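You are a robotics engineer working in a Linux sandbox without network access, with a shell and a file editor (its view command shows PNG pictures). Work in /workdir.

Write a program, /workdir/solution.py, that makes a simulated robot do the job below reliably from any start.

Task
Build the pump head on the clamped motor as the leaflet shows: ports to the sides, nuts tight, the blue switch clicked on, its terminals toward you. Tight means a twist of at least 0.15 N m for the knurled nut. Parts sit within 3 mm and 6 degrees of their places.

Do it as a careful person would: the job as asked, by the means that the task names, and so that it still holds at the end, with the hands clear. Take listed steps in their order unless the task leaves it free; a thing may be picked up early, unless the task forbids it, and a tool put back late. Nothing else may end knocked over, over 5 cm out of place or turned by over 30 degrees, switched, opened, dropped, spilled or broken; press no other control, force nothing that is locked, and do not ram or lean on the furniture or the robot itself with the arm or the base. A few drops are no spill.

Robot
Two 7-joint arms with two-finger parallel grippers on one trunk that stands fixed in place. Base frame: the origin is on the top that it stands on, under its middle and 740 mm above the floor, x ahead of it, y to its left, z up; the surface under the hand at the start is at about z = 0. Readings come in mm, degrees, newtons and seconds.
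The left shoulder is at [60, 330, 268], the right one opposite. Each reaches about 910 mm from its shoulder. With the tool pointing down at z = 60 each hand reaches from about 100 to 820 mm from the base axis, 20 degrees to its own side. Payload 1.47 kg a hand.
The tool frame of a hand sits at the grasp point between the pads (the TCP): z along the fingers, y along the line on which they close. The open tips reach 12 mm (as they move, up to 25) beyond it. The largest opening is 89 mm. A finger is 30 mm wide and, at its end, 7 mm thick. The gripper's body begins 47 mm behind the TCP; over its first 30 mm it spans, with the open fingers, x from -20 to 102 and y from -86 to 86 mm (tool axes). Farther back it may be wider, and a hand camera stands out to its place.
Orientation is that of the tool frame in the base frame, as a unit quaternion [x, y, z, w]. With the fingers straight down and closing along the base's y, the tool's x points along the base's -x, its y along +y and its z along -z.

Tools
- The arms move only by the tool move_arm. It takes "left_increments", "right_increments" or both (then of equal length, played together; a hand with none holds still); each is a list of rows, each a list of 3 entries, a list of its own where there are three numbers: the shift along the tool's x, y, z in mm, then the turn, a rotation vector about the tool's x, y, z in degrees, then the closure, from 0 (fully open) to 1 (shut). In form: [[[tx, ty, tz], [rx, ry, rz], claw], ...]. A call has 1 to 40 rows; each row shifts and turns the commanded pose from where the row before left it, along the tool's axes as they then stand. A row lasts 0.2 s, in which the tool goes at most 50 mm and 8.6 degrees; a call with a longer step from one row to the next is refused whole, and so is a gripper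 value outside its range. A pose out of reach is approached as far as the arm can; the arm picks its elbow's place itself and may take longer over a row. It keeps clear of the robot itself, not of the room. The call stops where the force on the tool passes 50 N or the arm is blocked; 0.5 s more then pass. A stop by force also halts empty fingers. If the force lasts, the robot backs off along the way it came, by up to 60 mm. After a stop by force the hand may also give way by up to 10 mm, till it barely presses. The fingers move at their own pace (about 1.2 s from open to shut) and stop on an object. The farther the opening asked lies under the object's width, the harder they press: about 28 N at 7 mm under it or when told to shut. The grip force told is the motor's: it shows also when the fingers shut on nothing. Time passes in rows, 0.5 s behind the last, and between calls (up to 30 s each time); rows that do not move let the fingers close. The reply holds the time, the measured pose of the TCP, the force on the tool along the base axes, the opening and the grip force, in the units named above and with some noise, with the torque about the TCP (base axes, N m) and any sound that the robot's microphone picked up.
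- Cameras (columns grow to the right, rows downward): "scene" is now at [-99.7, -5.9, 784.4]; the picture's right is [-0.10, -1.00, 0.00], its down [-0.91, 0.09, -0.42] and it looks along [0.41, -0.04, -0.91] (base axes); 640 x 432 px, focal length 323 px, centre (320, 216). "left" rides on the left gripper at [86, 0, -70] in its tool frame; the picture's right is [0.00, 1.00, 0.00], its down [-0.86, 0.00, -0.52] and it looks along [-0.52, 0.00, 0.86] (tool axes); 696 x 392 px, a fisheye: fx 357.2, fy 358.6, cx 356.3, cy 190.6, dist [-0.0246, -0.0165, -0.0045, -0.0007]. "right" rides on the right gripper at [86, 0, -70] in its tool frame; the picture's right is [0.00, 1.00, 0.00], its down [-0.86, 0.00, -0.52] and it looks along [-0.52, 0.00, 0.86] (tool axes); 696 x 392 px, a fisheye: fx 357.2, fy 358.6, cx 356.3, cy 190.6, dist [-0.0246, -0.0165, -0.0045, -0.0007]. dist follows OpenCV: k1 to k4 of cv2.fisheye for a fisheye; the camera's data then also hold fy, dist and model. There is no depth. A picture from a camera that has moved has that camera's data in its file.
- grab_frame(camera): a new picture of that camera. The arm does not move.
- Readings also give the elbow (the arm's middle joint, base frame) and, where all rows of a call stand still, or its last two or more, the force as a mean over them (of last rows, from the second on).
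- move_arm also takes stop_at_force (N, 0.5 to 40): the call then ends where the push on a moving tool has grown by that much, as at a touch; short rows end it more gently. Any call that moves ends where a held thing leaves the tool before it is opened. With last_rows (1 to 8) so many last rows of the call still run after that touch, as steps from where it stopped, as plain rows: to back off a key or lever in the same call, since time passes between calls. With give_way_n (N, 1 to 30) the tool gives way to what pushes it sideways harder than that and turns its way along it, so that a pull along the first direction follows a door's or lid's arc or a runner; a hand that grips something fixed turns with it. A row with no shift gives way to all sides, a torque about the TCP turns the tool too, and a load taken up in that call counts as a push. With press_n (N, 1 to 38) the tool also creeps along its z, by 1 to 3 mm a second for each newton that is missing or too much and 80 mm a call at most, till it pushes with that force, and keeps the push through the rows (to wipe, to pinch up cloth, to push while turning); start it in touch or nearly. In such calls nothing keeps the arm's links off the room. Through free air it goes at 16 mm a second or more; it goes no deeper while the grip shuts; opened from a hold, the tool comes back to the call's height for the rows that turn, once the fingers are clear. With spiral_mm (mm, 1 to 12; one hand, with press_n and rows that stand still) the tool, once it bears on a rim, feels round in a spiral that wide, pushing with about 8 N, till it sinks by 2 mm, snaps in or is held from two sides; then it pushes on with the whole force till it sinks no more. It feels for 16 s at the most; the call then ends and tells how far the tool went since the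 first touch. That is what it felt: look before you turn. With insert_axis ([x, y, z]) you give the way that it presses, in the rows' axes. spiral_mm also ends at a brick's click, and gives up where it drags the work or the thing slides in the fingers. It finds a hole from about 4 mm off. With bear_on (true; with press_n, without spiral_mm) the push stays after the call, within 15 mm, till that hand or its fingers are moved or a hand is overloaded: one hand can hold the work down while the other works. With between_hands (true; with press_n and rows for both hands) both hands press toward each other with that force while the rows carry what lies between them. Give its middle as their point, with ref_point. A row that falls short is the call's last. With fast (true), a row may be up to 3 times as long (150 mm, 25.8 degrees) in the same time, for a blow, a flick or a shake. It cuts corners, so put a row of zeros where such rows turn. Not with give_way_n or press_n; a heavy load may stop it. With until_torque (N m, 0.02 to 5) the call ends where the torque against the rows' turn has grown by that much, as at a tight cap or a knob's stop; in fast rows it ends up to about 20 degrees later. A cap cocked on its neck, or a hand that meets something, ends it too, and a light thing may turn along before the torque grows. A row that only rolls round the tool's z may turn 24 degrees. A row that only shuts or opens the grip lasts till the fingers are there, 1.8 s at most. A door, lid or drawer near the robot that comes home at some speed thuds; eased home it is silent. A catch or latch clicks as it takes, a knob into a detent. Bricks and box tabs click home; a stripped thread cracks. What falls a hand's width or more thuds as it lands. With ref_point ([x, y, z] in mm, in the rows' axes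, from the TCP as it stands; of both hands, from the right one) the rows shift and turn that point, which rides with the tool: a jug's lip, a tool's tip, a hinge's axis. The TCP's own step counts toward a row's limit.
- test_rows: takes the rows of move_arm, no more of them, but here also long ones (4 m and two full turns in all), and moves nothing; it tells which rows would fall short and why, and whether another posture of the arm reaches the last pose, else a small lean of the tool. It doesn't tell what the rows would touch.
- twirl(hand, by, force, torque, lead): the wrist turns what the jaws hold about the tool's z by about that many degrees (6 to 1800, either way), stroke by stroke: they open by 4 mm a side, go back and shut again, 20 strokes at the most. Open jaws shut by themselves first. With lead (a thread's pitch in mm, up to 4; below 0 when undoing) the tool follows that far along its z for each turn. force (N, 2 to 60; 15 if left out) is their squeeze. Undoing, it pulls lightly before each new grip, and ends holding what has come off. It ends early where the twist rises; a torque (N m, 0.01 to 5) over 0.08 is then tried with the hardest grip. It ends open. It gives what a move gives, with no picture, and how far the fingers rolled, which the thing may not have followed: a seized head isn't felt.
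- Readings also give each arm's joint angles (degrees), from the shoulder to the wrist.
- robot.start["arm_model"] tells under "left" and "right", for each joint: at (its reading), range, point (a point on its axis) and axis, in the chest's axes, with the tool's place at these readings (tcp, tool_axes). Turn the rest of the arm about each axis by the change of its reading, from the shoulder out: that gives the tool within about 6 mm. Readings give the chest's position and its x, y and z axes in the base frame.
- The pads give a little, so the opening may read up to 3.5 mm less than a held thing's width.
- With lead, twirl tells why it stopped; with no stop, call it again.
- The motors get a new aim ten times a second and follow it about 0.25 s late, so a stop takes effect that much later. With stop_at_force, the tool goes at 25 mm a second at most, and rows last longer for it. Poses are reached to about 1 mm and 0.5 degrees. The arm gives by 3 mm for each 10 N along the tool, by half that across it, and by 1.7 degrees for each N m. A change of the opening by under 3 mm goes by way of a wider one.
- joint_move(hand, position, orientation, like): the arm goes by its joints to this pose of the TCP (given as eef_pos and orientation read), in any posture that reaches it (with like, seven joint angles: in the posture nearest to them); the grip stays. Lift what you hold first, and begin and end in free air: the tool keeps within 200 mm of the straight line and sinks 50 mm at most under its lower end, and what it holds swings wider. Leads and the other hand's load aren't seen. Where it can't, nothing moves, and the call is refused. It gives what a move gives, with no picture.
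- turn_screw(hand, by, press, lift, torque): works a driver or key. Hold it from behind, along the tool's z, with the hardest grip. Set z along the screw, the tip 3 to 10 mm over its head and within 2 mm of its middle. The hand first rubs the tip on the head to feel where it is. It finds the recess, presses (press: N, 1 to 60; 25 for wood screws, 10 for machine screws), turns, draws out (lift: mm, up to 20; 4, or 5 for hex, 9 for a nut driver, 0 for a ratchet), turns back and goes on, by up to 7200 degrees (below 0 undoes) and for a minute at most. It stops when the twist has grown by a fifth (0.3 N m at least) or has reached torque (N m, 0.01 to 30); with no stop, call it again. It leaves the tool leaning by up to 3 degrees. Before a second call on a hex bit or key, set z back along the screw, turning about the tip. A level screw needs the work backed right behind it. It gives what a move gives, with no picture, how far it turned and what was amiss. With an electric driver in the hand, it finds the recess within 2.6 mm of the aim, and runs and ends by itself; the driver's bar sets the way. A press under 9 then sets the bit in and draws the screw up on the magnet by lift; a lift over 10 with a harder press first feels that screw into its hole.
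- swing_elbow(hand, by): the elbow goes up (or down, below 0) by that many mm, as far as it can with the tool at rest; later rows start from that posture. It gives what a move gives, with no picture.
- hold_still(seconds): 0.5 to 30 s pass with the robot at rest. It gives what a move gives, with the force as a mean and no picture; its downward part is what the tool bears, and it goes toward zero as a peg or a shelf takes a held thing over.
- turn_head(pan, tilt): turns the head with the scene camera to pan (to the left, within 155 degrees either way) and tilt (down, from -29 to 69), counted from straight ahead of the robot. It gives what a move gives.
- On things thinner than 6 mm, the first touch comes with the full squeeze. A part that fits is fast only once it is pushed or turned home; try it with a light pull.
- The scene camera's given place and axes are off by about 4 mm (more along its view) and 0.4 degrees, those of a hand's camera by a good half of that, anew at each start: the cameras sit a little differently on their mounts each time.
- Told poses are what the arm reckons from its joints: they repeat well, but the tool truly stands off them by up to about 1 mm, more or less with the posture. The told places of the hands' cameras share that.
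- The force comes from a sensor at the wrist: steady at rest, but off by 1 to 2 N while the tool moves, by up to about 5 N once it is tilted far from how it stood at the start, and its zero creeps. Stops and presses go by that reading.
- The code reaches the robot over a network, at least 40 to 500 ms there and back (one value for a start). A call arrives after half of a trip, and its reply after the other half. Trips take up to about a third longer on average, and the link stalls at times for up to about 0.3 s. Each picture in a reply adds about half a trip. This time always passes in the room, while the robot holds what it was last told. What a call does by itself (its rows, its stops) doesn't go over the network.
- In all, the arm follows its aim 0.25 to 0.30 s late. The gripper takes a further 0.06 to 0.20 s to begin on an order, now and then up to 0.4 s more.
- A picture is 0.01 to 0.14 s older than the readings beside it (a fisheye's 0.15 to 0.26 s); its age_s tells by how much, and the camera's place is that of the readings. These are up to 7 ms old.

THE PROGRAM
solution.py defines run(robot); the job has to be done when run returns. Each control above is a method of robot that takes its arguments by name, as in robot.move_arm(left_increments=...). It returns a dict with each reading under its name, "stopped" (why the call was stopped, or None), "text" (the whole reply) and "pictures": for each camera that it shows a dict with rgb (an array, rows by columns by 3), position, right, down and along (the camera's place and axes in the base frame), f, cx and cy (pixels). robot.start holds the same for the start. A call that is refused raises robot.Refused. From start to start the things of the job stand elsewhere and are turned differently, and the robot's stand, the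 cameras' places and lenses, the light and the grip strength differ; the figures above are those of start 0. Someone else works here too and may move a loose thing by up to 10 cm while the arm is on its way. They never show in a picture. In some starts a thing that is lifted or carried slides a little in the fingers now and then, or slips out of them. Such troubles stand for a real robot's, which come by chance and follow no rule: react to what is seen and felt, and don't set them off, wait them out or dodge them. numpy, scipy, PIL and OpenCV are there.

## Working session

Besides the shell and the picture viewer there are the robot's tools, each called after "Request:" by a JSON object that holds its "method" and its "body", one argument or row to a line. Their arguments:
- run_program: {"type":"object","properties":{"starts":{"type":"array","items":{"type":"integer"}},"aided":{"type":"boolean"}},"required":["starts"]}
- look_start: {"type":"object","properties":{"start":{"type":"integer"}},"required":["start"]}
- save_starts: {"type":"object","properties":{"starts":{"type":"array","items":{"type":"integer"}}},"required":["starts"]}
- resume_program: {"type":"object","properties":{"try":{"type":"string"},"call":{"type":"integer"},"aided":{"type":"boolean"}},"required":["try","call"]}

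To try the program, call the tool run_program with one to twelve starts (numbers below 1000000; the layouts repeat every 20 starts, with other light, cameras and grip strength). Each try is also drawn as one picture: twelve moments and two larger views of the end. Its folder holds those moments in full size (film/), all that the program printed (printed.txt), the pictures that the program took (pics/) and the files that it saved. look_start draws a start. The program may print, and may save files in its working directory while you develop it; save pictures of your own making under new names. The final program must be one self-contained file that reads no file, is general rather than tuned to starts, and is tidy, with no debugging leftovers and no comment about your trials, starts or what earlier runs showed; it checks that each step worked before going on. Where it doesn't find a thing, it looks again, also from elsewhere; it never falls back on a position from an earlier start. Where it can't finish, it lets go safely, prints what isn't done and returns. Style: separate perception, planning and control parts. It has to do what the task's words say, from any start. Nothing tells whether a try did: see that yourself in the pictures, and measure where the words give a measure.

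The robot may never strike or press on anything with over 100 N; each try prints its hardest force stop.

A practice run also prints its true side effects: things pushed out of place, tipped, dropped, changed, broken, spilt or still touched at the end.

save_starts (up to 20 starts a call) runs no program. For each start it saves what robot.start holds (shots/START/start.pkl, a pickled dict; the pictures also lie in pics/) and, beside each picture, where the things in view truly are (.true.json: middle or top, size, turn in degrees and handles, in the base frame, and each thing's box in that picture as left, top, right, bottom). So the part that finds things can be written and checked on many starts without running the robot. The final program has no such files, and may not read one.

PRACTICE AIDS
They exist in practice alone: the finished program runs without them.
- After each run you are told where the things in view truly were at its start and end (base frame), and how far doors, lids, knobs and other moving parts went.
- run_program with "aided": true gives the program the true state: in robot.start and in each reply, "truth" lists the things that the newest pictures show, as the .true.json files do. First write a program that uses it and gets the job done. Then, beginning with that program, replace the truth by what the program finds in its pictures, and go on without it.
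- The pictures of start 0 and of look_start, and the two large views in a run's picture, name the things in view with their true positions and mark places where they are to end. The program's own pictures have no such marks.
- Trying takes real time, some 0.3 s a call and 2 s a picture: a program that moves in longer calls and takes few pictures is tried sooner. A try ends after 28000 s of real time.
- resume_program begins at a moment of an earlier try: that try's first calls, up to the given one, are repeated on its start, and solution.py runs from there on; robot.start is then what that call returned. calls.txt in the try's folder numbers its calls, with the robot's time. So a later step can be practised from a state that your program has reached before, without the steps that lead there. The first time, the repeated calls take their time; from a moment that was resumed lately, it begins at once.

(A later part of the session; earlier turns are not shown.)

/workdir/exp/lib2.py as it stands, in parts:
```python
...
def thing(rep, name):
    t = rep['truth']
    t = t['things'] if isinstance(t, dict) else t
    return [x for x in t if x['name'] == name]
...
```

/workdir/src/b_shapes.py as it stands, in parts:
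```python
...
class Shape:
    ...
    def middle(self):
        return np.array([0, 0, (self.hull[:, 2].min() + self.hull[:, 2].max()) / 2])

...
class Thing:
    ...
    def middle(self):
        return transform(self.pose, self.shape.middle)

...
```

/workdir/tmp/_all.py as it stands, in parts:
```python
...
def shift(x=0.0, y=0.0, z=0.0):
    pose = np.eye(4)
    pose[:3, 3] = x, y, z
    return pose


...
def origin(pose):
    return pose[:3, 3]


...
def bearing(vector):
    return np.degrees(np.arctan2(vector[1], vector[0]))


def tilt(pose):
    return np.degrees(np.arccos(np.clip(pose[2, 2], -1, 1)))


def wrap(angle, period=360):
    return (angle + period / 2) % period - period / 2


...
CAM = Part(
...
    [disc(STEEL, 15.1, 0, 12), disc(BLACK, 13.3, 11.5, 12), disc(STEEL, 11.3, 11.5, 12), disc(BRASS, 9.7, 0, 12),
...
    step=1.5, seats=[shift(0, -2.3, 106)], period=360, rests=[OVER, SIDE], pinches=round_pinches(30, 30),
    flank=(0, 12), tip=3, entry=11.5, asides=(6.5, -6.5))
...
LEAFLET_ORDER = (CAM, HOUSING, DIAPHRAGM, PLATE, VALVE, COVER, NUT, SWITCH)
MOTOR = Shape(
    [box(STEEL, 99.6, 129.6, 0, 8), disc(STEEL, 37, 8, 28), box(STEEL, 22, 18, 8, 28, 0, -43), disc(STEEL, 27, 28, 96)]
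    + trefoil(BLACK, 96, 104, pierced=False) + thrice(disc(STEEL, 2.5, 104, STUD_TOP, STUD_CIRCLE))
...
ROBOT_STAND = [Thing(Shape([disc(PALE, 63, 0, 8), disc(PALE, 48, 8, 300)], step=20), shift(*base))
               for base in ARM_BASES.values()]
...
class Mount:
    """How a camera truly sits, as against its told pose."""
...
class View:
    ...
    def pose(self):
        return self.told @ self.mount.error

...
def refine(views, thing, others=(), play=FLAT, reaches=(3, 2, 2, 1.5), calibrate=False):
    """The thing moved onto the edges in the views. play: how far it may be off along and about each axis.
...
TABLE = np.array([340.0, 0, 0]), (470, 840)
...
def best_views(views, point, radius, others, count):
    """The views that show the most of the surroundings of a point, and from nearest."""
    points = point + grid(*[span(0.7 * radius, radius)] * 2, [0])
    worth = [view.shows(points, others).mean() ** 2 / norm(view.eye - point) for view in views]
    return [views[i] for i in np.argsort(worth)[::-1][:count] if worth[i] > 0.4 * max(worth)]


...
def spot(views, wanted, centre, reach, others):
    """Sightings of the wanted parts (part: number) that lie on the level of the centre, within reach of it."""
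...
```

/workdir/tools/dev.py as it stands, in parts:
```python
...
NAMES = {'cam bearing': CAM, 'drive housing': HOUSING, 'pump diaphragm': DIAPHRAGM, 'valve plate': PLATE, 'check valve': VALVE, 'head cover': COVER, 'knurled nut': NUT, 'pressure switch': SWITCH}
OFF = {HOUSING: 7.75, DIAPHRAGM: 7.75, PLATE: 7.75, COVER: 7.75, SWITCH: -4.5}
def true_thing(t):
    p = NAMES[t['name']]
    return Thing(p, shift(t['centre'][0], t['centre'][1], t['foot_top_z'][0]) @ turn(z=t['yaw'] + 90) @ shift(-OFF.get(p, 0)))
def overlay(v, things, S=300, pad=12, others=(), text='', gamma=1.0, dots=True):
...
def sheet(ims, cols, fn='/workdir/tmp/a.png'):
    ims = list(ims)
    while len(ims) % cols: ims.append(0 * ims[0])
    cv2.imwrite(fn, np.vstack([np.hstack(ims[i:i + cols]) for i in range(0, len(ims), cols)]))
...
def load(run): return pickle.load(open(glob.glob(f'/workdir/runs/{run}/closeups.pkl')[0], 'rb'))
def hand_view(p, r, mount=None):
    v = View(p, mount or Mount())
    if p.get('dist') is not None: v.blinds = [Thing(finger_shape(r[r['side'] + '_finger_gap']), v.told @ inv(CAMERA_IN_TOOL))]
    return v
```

```bash
cd /workdir && cat > tools/t_spot.py <<'E'
import sys; sys.path.insert(0,'/workdir/tools')
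from dev import *
import collections
from multiprocessing import Pool
res=pickle.load(open('tmp/fix.pkl','rb'))
def one(a):
    f,tag=a; o=pickle.load(open(f,'rb')); mt={'left':Mount(),'right':Mount()}
    V=[hand_view(p,r,mt[r['side']]) for t,p,r in o if t==tag]
    if not V: return '',[],[]
    M,L,C=res[f]; M=Thing(MOTOR,M); M=Thing(MOTOR,shift(*(np.round(origin(M.pose)/50)*50)))
    for k in mt: refine([v for v in V if v.mount is mt[k]],M,play=[.5,.5,0,0,0,.2],reaches=(6,4,3,2,2),calibrate=True)
    others=[M,Thing(LEAFLET,L),*ROBOT_STAND]+[Thing(s,c) for s,c in zip(CARTONS,C) if c is not None]
    truth={}
    for t,p,r in o:
        if t==tag:
            for x in r['truth']:
                if x['name'] in NAMES: truth[x['name'],round(x['centre'][0]/12),round(x['centre'][1]/12)]=x
    t0=time.time(); S=spot(V,{p:len(p.seats) for p in LEAFLET_ORDER},*TABLE,others); out=f'{f[14:17]} {tag} {time.time()-t0:.0f}s'; st=[]; ims=[]
    for x in truth.values():
        m=[s for s in S if s.thing.shape is NAMES[x['name']] and norm(s.thing.middle[:2]-x['centre'][:2])<14]
        if not m: out+=f"\n   MISSED {x['name']} {x['centre']} {x['tilt']}"; T=true_thing(x); v=(best_views(V,T.middle,10,others,1) or V)[0]; ims.append(overlay(v,T,S=160,dots=False,text='miss')); continue
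        s=m[0]; S.remove(s); P=s.thing.shape; e=dy=0
        if x['tilt']==0: T=true_thing(x); e=norm(T.middle-s.thing.middle); dy=wrap(bearing(s.thing.pose[:3,0])-x['yaw']-90,P.period) if P.period else 0
        bad=abs(tilt(s.thing.pose)-x['tilt'])>30 or e>3 or abs(dy)>(25 if P is CAM else 4)
        if bad: out+=f"\n   OFF {x['name']} {x['centre']} tilt {x['tilt']}/{tilt(s.thing.pose):.0f} e {e:.1f} dy {dy:.0f} {s.edges:.2f} {s.colours:.2f}"; ims.append(overlay(best_views(V,s.thing.middle,10,others,1)[0],s.thing,S=160,pad=5,text='off'))
        else: st.append((P.name,s.edges,s.colours,s.score))
    for s in S: out+=f'\n   FALSE {s.thing.shape.name} {s.thing.middle.round()} {s.edges:.2f} {s.colours:.2f}'; ims.append(overlay(best_views(V,s.thing.middle,10,others,1)[0],s.thing,S=160,text='false'))
    return out,st,ims
if __name__=='__main__':
    A=collections.defaultdict(list); I=[]
    for out,st,ims in Pool(2).imap(one,[(f,t) for f in res for t in sys.argv[1:]]):
        if out: print(out,flush=True)
        I+=ims
        for n,*x in st: A[n].append(x)
    for n in A: print(n,*np.percentile(A[n],[0,20,50],axis=0).T)
    if I: sheet(I[:24],8)
E
export OMP_NUM_THREADS=1; time python3 tools/t_spot.py survey
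```

```text
100 survey 67s
   MISSED cam bearing [101.0, -18.0, 6.0] 0
   MISSED drive housing [204.0, 135.0, 12.0] 0
   FALSE cam bearing [  59. -388.   15.] 0.61 0.50
   FALSE drive housing [-19. 334.  12.] 0.29 0.53
101 survey 53s
   MISSED cam bearing [197.0, 170.0, 6.0] 0
   MISSED drive housing [217.0, 290.0, 12.0] 0
   FALSE cam bearing [ 59. 387.  15.] 0.58 0.48
102 survey 38s
   MISSED cam bearing [203.0, 125.0, 6.0] 0
   MISSED drive housing [279.0, 321.0, 12.0] 0
   FALSE cam bearing [246. 332.  15.] 0.42 0.37
103 survey 62s
   MISSED cam bearing [185.0, 308.0, 6.0] 0
   MISSED drive housing [275.0, 82.0, 12.0] 0
   FALSE cam bearing [249. 107.  15.] 0.48 0.36
104 survey 49s
   MISSED cam bearing [401.0, 66.0, 6.0] 0
   MISSED drive housing [299.0, 303.0, 12.0] 0
   FALSE cam bearing [  66. -389.   15.] 0.52 0.40
105 survey 70s
   MISSED cam bearing [319.0, -155.0, 6.0] 0
   MISSED drive housing [211.0, 63.0, 12.0] 0
   OFF head cover [398.0, -453.0, 12.0] tilt 0/180 e 1.2 dy 0 0.37 0.92
   FALSE cam bearing [ 66. 388.  15.] 0.57 0.39
106 survey 43s
   MISSED cam bearing [165.0, 11.0, 6.0] 0
   MISSED drive housing [232.0, 321.0, 12.0] 0
   FALSE drive housing [ 621. -630.   27.] 0.53 0.46
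   FALSE cam bearing [ 60. 387.  15.] 0.63 0.49
108 survey 50s
   MISSED cam bearing [300.0, 28.0, 6.0] 0
   MISSED drive housing [254.0, 301.0, 12.0] 0
   FALSE cam bearing [ 63. 389.  15.] 0.59 0.38
109 survey 50s
   MISSED cam bearing [462.0, 162.0, 6.0] 0
   MISSED drive housing [445.0, 5.0, 12.0] 0
   FALSE drive housing [337. -89.  27.] 0.42 0.58
   FALSE cam bearing [ 62. 387.  15.] 0.61 0.39
117 survey 47s
   MISSED cam bearing [290.0, -159.0, 6.0] 0
   MISSED drive housing [269.0, 260.0, 12.0] 0
   FALSE cam bearing [ 63. 389.  15.] 0.62 0.40
118 survey 30s
   MISSED cam bearing [424.0, 155.0, 6.0] 0
   MISSED drive housing [338.0, 217.0, 12.0] 0
   FALSE drive housing [ 620. -632.   27.] 0.50 0.44
   FALSE cam bearing [  62. -389.   15.] 0.57 0.48
119 survey 38s
   MISSED cam bearing [187.0, 128.0, 6.0] 0
   MISSED drive housing [382.0, 99.0, 12.0] 0
   OFF check valve [365.0, -310.0, 9.0] tilt 0/0 e 3.3 dy 0 0.61 0.67
   MISSED knurled nut [235.0, -248.0, 11.0] 0
   FALSE knurled nut [192. 129.  10.] 0.68 0.55
   FALSE drive housing [289. 149.  27.] 0.27 0.78
123 survey 27s
   MISSED cam bearing [185.0, 308.0, 6.0] 0
   MISSED drive housing [275.0, 82.0, 12.0] 0
   FALSE drive housing [338. -88.  27.] 0.38 0.65
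   FALSE cam bearing [ 66. 389.  15.] 0.51 0.35
125 survey 33s
   MISSED cam bearing [319.0, -155.0, 6.0] 0
   MISSED drive housing [211.0, 63.0, 12.0] 0
   FALSE drive housing [338. -13.  27.] 0.55 0.46
   FALSE cam bearing [ 58. 388.  15.] 0.65 0.51
diaphragm [0.52 0.65 0.72] [0.93 0.96 0.97] [0.89 1.03 1.11]
valve plate [0.61 0.64 0.68] [0.73 0.79 0.82] [0.91 0.95 1.  ]
check valve [0.35 0.54 0.64] [0.59 0.75 0.79] [0.6  0.86 0.94]
head cover [0.42 0.45 0.5 ] [0.84 0.89 0.9 ] [0.78 0.81 0.86]
knurled nut [0.43 0.56 0.62] [0.57 0.81 0.86] [0.78 0.89 0.96]
pressure switch [0.43 0.5  0.58] [0.65 0.68 0.74] [0.73 0.77 0.87]
real	5m46.234s
user	10m29.775s
sys	0m1.706s
```

```bash
cd /workdir && ls && wc -l src/* tools/* exp/*
```

```text
exp
pics
runs
shots
solution.py
src
start0
tmp
tools
   74 src/a_geometry.py
  285 src/b_shapes.py
  193 src/c_perception.py
  168 src/d_finding.py
   29 tools/dev.py
   91 tools/geo.py
   18 tools/t_col.py
   28 tools/t_dims.py
   10 tools/t_fix.py
   15 tools/t_leaf.py
   12 tools/t_mos.py
   10 tools/t_motor.py
   36 tools/t_spot.py
   13 exp/e1.py
   34 exp/e10.py
   55 exp/e11.py
   25 exp/e12.py
   39 exp/e2.py
   41 exp/e3.py
   31 exp/e4.py
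   35 exp/e5.py
   30 exp/e6.py
   11 exp/e7.py
   25 exp/e8.py
   17 exp/e9.py
   47 exp/lib0.py
   36 exp/lib1.py
   76 exp/lib2.py
 1484 total
```

```bash
cd /workdir && cat src/a_geometry.py src/b_shapes.py
```

```text
"""Builds the pump head on the clamped motor, in the order of the leaflet.

Sections: geometry, shapes, perception, planning, control, the job.
Lengths are in mm and angles in degrees. A pose is a 4 x 4 matrix, in the base frame unless said otherwise.
"""
from dataclasses import dataclass
from functools import cached_property
from itertools import islice, product

import cv2
import numpy as np
from numpy.linalg import inv, norm
from scipy.spatial.transform import Rotation


# ======================================================================================================
# Geometry
# ======================================================================================================

def shift(x=0.0, y=0.0, z=0.0):
    pose = np.eye(4)
    pose[:3, 3] = x, y, z
    return pose


def turn(x=0.0, y=0.0, z=0.0):
    """The pose turned by this rotation vector."""
    pose = np.eye(4)
    pose[:3, :3] = cv2.Rodrigues(np.radians([x, y, z]))[0]
    return pose


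def rotation_vector(pose):
    return Rotation.from_matrix(pose[:3, :3]).as_rotvec(degrees=True)


def origin(pose):
    return pose[:3, 3]


def moved_to(pose, point):
    return shift(*(point - origin(pose))) @ pose


def transform(pose, points):
    return np.asarray(points, float) @ pose[:3, :3].T + origin(pose)


def normalised(vectors):
    return vectors / (norm(vectors, axis=-1, keepdims=True) + 1e-12)


def bearing(vector):
    return np.degrees(np.arctan2(vector[1], vector[0]))


def tilt(pose):
    return np.degrees(np.arccos(np.clip(pose[2, 2], -1, 1)))


def wrap(angle, period=360):
    return (angle + period / 2) % period - period / 2


def span(reach, step):
    """Evenly spaced values from -reach to reach, with zero among them."""
    count = int(np.ceil(reach / step))
    return np.linspace(-reach, reach, 2 * count + 1)


def grid(*axes):
    return np.stack(np.meshgrid(*axes, indexing="ij"), -1).reshape(-1, len(axes)).astype(float)


# ======================================================================================================
# Shapes
# ======================================================================================================

AIR, STEEL, BLACK, PALE, BRASS, RED, MAROON, GREEN, BLUE, CARD = range(10)
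THIRDS = (0, 120, 240)
STUD_CIRCLE = 35.0
STUD_TOP = 169.5


@dataclass
class Block:
    """A box, or a cylinder about its z, with its middle at the pose."""
    pose: np.ndarray
    half: tuple
    round: bool
    colour: int

    def placed(self, pose):
        return Block(pose @ self.pose, self.half, self.round, self.colour)

    def edges(self, step):
        """Rows of (point, tangent, normal of one face, normal of the other face).

        On a cylinder's side, which has an edge only where the sight grazes it, the second normal is zero.
        """
        axes, rows = np.eye(3), []

        def along(half):
            count = int(np.ceil(2 * half / step))
            return half * ((2 * np.arange(count) + 1) / count - 1)

        if self.round:
            radius, _, height = self.half
            for angle in np.linspace(0, 360, max(12, int(2 * np.pi * radius / step)), endpoint=False):
                out, tangent, up = turn(z=angle)[:3, :3].T
                rows += [(radius * out + end * height * up, tangent, out, end * up) for end in (1, -1)]
            for angle in range(0, 360, 8):
                out, _, up = turn(z=angle)[:3, :3].T
                rows += [(radius * out + z * up, up, out, 0 * up) for z in along(height)]
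        else:
            for i, s, t in product(range(3), (1, -1), (1, -1)):
                one, other = s * axes[i - 1], t * axes[i - 2]
                rows += [((one + other) * self.half + d * axes[i], axes[i], one, other) for d in along(self.half[i])]
        rows = np.array(rows) @ self.pose[:3, :3].T
        rows[:, 0] += origin(self.pose)
        return rows


def disc(colour, radius, low, high, x=0.0, y=0.0):
    return Block(shift(x, y, (low + high) / 2), (radius, radius, (high - low) / 2), True, colour)


def box(colour, length, width, low, high, x=0.0, y=0.0):
    return Block(shift(x, y, (low + high) / 2), (length / 2, width / 2, (high - low) / 2), False, colour)


def thrice(*blocks):
    return [block.placed(turn(z=angle)) for block in blocks for angle in THIRDS]


def trefoil(colour, low, high, pierced=True):
    """The outline that all layers of the head share: a disc with three ears."""
    return [disc(colour, 27, low, high)] + thrice(
        box(colour, 11, 15, low, high, STUD_CIRCLE - 5.5), disc(colour, 7.5, low, high, STUD_CIRCLE),
        disc(AIR if pierced else colour, 3.05, low, high, STUD_CIRCLE))


class Shape:
    """Blocks laid over each other; where they overlap the later one counts, so a block of AIR is a hole."""

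    def __init__(self, blocks, step):
        self.blocks, self.step = blocks, step
        self.to_block = inv(np.array([block.pose for block in blocks]))
        self.half = np.array([block.half for block in blocks])
        self.round = np.array([block.round for block in blocks])
        self.colours = np.array([block.colour for block in blocks])

    def _in_blocks(self, points):
        flat = np.asarray(points) @ self.to_block[:, :3, :3].reshape(-1, 3).T
        return flat.reshape(*flat.shape[:-1], len(self.blocks), 3) + self.to_block[:, :3, 3]

    def _distances(self, points):
        local = self._in_blocks(points)
        beyond = abs(local) - self.half
        radial = np.hypot(local[..., 0], local[..., 1]) - self.half[:, 0]
        beyond[..., 0] = np.where(self.round, radial, beyond[..., 0])
        beyond[..., self.round, 1] = -1e6
        return norm(np.maximum(beyond, 0), axis=-1) + np.minimum(beyond.max(-1), 0)

    def _topmost(self, inside):
        return np.where(inside.any(-1), self.colours[::-1][inside[..., ::-1].argmax(-1)], AIR)

    def distance(self, points):
        """How far the points are from the shape, with its holes taken as filled."""
        return self._distances(points)[..., self.colours != AIR].min(-1)

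    def colour_at(self, points):
        return self._topmost(self._distances(points) < 0)

    def first_hit(self, eye, points):
        """The colour that each sight line from the eye meets first on its way to a point, or AIR."""
        start = self._in_blocks(eye)
        way = self._in_blocks(points) - start + 1e-9
        one, other = (-self.half - start) / way, (self.half - start) / way
        enter, leave = np.minimum(one, other).max(-1), np.maximum(one, other).min(-1)
        square = (way[..., :2] ** 2).sum(-1)
        nearest = -(way[..., :2] * start[:, :2]).sum(-1) / square
        chord = np.sqrt(np.maximum(nearest ** 2 - ((start[:, :2] ** 2).sum(-1) - self.half[:, 0] ** 2) / square, 0))
        enter = np.where(self.round, np.maximum(enter, nearest - chord), enter).clip(0, None)
        leave = np.where(self.round, np.minimum(leave, nearest + chord), leave).clip(None, 1)
        met = enter < leave
        stops = np.sort(np.where(np.hstack([met, met]), np.hstack([enter, leave]), 2), axis=1)
        stops = stops[:, :2 * met.sum(1).max(initial=1), None] + 1e-5
        colours = self._topmost((enter[:, None] < stops) & (stops < leave[:, None]))
        return colours[np.arange(len(colours)), (colours != AIR).argmax(1)]

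    @cached_property
    def edges(self):
        """The blocks' edges that lie on the surface and part two faces or two colours."""
        rows = np.vstack([block.edges(self.step) for block in self.blocks])
        point, _, one, other = rows.transpose(1, 0, 2)
        corners = np.array([one + other, one - other, -one - other, other - one])
        a, b, c, d = around = self.colour_at(point + 0.2 * corners)
        smooth = ((a == b) & (c == d)) | ((a == d) & (b == c))
        side = ~other.any(axis=1)
        keep = np.where(side, (a == AIR) & (c != AIR), (around == AIR).any(0) & ~smooth)
        outward = normalised((corners * (around == AIR)[..., None]).sum(0))
        return point[keep], rows[keep, 1], outward[keep], side[keep]

    @cached_property
    def hull(self):
        """Some points of the surface that reach farthest out, all round."""
        points = self.edges[0]
        return points[np.unique((points @ grid(*[span(3, 1)] * 3).T).argmax(0))]

    @cached_property
    def middle(self):
        return np.array([0, 0, (self.hull[:, 2].min() + self.hull[:, 2].max()) / 2])

    @cached_property
    def radius(self):
        return norm(self.hull - self.middle, axis=1).max()


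@dataclass(eq=False)
class Thing:
    shape: Shape
    pose: np.ndarray

    @property
    def middle(self):
        return transform(self.pose, self.shape.middle)

    @property
    def hull(self):
        return transform(self.pose, self.shape.hull)

    def first_hit(self, eye, points):
        local = inv(self.pose)
        way = normalised(points - eye)
        near = norm(np.cross(way, self.middle - eye), axis=1) < self.shape.radius + 1
        colours = np.full(len(points), AIR)
        if near.any():
            colours[near] = self.shape.first_hit(transform(local, eye), transform(local, points[near]))
        return colours


@dataclass
class Pinch:
    """Two opposite flanks of a part: their direction, their distance, and how far off the axis their middle is."""
    angle: float
    width: float
    off_axis: float = 0.0


class Part(Shape):
    """A part of the pump. Its frame is under its middle, and is turned like the motor's once it is in place.

    seats: where it belongs, in the motor's frame; period: the turn after which it looks the same (0: round);
    rests: the rotation vectors of the other ways it may lie; flank: the heights between which the pads bear;
    tip: the fingertips' height on it; asides: how far the fingers' middle may stand beside its axis;
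    entry: the height over the seat at which it begins to be guided.
    """

    def __init__(self, name, colour, blocks, *, step, seats, period, rests, pinches, flank, tip, entry, asides=(0,)):
        super().__init__(blocks, step)
        self.name, self.colour, self.seats, self.period, self.pinches = name, colour, seats, period, pinches
        self.rests = [turn(*vector) for vector in [(0, 0, 0), *rests]]
        self.flank, self.tip, self.entry, self.asides = flank, tip, entry, asides


OVER, SIDE = (180, 0, 0), (0, 90, 0)
ON_RIM = (0, -90, 0)
EAR_PINCHES = [Pinch(angle, 69.5, 7.75) for angle in THIRDS]


def layer(name, colour, blocks, seat, *, flank, tip, rests, period=120):
    return Part(name, colour, blocks, step=2.5, seats=[shift(z=seat)], period=period, rests=rests, pinches=EAR_PINCHES,
                flank=flank, tip=tip, entry=STUD_TOP - seat - flank[0])


def round_pinches(width, step=15):
    return [Pinch(angle, width) for angle in range(0, 180, step)]


CAM = Part(
    "cam bearing", STEEL,
    [disc(STEEL, 15.1, 0, 12), disc(BLACK, 13.3, 11.5, 12), disc(STEEL, 11.3, 11.5, 12), disc(BRASS, 9.7, 0, 12),
     disc(AIR, 4.3, 0, 12, 0, 2.3), box(BRASS, 2, 7, 0, 12, -3.9, 2.3)],
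    step=1.5, seats=[shift(0, -2.3, 106)], period=360, rests=[OVER, SIDE], pinches=round_pinches(30, 30),
    flank=(0, 12), tip=3, entry=11.5, asides=(6.5, -6.5))
HOUSING = layer("drive housing", STEEL, trefoil(STEEL, 0, 24) + [disc(AIR, 23.3, 0, 24)], 104,
                flank=(0, 24), tip=10, rests=[ON_RIM])
DIAPHRAGM = layer("diaphragm", RED, trefoil(RED, 9, 12) + thrice(disc(PALE, 7.5, 0, 9, -13), disc(MAROON, 9.5, 11, 12, -13)),
                  119, flank=(9, 12), tip=4.5, rests=[OVER])
PLATE = layer("valve plate", PALE, trefoil(PALE, 0, 12) + thrice(disc(AIR, 7.45, 4, 12, -15), disc(AIR, 3.4, 0, 4, -15)),
              131, flank=(0, 12), tip=3, rests=[OVER, ON_RIM])
VALVE = Part(
    "check valve", GREEN,
    [disc(GREEN, 7, 0.7, 17.5), disc(BLACK, 7, 3.2, 4.8), disc(BLACK, 4, 0, 1), disc(PALE, 5, 17, 18)],
    step=1.5, seats=[turn(z=angle) @ shift(-15, 0, 135) for angle in THIRDS], period=0, rests=[OVER, SIDE],
    pinches=round_pinches(14), flank=(1, 18), tip=10.5, entry=8, asides=(4, -4))
COVER = layer(
    "head cover", BLACK,
    [block.placed(shift(z=10) @ turn(x=90)) for block in (disc(BRASS, 3.8, -48, 48), disc(BLACK, 6, -33, 33))]
    + trefoil(BLACK, 0, 18) + [disc(AIR, 23.3, 0, 12), box(BLACK, 24, 30, 18, 24), box(AIR, 14.8, 21, 18, 24)],
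    143, flank=(0, 18), tip=4, period=360,
    rests=[OVER] + [rotation_vector(turn(*ON_RIM) @ turn(z=angle)) for angle in THIRDS])
NUT = Part(
    "knurled nut", BRASS,
    [disc(BRASS, 6, 0, 1.5), disc(BRASS, 5, 1.5, 9), disc(BRASS, 9.5, 9, 21), disc(AIR, 2.7, 0, 21)],
    step=1.5, seats=[turn(z=angle) @ shift(STUD_CIRCLE, 0, 161) for angle in THIRDS], period=0,
    rests=[OVER, SIDE, (0, 67, 0)], pinches=round_pinches(19.5), flank=(9, 21), tip=11, entry=7)
SWITCH = Part(
    "pressure switch", BLUE,
    [box(PALE, 14, 20, 0, 6), box(BLUE, 25.7, 33.7, 6, 25.2), disc(STEEL, 3.7, 25.2, 28),
     box(BRASS, 9.2, 6.3, 14.7, 15.5, -17.4, 8), box(BRASS, 9.2, 6.3, 14.7, 15.5, -17.4, -8)],
    step=2, seats=[shift(z=161)], period=360, rests=[OVER, SIDE, (90, 0, 0), (-90, 0, 0), (0, -130, 0), (0, -45, 0)],
    pinches=[Pinch(90, 34)], flank=(7, 25), tip=10, entry=6, asides=(9.5, -9.5))
LEAFLET_ORDER = (CAM, HOUSING, DIAPHRAGM, PLATE, VALVE, COVER, NUT, SWITCH)

MOTOR = Shape(
    [box(STEEL, 99.6, 129.6, 0, 8), disc(STEEL, 37, 8, 28), box(STEEL, 22, 18, 8, 28, 0, -43), disc(STEEL, 27, 28, 96)]
    + trefoil(BLACK, 96, 104, pierced=False) + thrice(disc(STEEL, 2.5, 104, STUD_TOP, STUD_CIRCLE))
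    + [disc(STEEL, 8, 104, 106), disc(STEEL, 4, 106, 117.5), box(AIR, 2, 8, 106, 117.5, -3.6)], step=3)
LEAFLET = Shape([box(PALE, 1, 420, 0, 304).placed(turn(y=30))], step=12)
CARTONS = (Shape([box(CARD, 110, 160, 0, 80)], step=8), Shape([box(CARD, 90, 130, 0, 60)], step=8))

ARM_BASES = {"left": np.array([60.0, 330, 0]), "right": np.array([60.0, -330, 0])}
ROBOT_STAND = [Thing(Shape([disc(PALE, 63, 0, 8), disc(PALE, 48, 8, 300)], step=20), shift(*base))
               for base in ARM_BASES.values()]
ROBOT_STAND.append(Thing(Shape([disc(STEEL, 46, 0, 50), disc(BLACK, 32, 50, 90), box(BLACK, 174, 50, 90, 107, -19),
                                disc(BLACK, 17, 0, 300).placed(shift(z=100) @ turn(y=-12))], step=20), np.eye(4)))
WIDEST = 88.7
CAMERA_PLACE = np.array([85.7, 0, -70.1])
CAMERA_IN_TOOL = shift(*CAMERA_PLACE) @ turn(y=-31.17) @ turn(z=90)


def tip_reach(gap):
    """How far the fingertips stand beyond the TCP at this opening."""
    return np.sqrt(55 ** 2 - ((gap - 18) / 2) ** 2) - 29.8


def finger_shape(gap):
    """The fingers as far as the hand's own camera sees them."""
    tip = tip_reach(gap)
    finger = box(BLACK, 32, 11, tip - 50, tip + 1, 0, gap / 2 + 5), box(BLACK, 36, 40, -75, tip - 37, 0, gap / 2 + 20)
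    return Shape([block.placed(turn(z=angle)) for block in finger for angle in (0, 180)], step=20)


def hand_spheres(gap):
    """The hand and the wrist as rows of (x, y, z, radius) in the tool's frame."""
    tip, pad = tip_reach(gap), gap / 2
    finger = np.vstack([
        grid(span(11.5, 4.6), [pad + 3.5], tip - np.arange(3.5, 45, 6), [3.5]),
        grid([-14, 14], [pad + 1, pad + 6], [tip - 1], [1]),
        grid([-5, 5], [pad + 8], tip - np.array([17, 25, 33]), [4]),
        *(grid([-12, 0, 12], [pad + out], [tip - back], [8]) for out, back in ((11, 46), (19, 54), (27, 62), (33, 75))),
        [(0, 25, -102, 30), (0, 15, -130, 38)]])
    middle = [(0, 0, -72, 20), (*CAMERA_PLACE, 21), (62, 0, -92, 12), (0, 0, -170, 46), (0, 0, -215, 48)]
    wrist = [(*transform(turn(z=angle), [76, 0, -247]), 50) for angle in range(0, 360, 45)]
    return np.vstack([finger, finger * [1, -1, 1, 1], middle, wrist])
```

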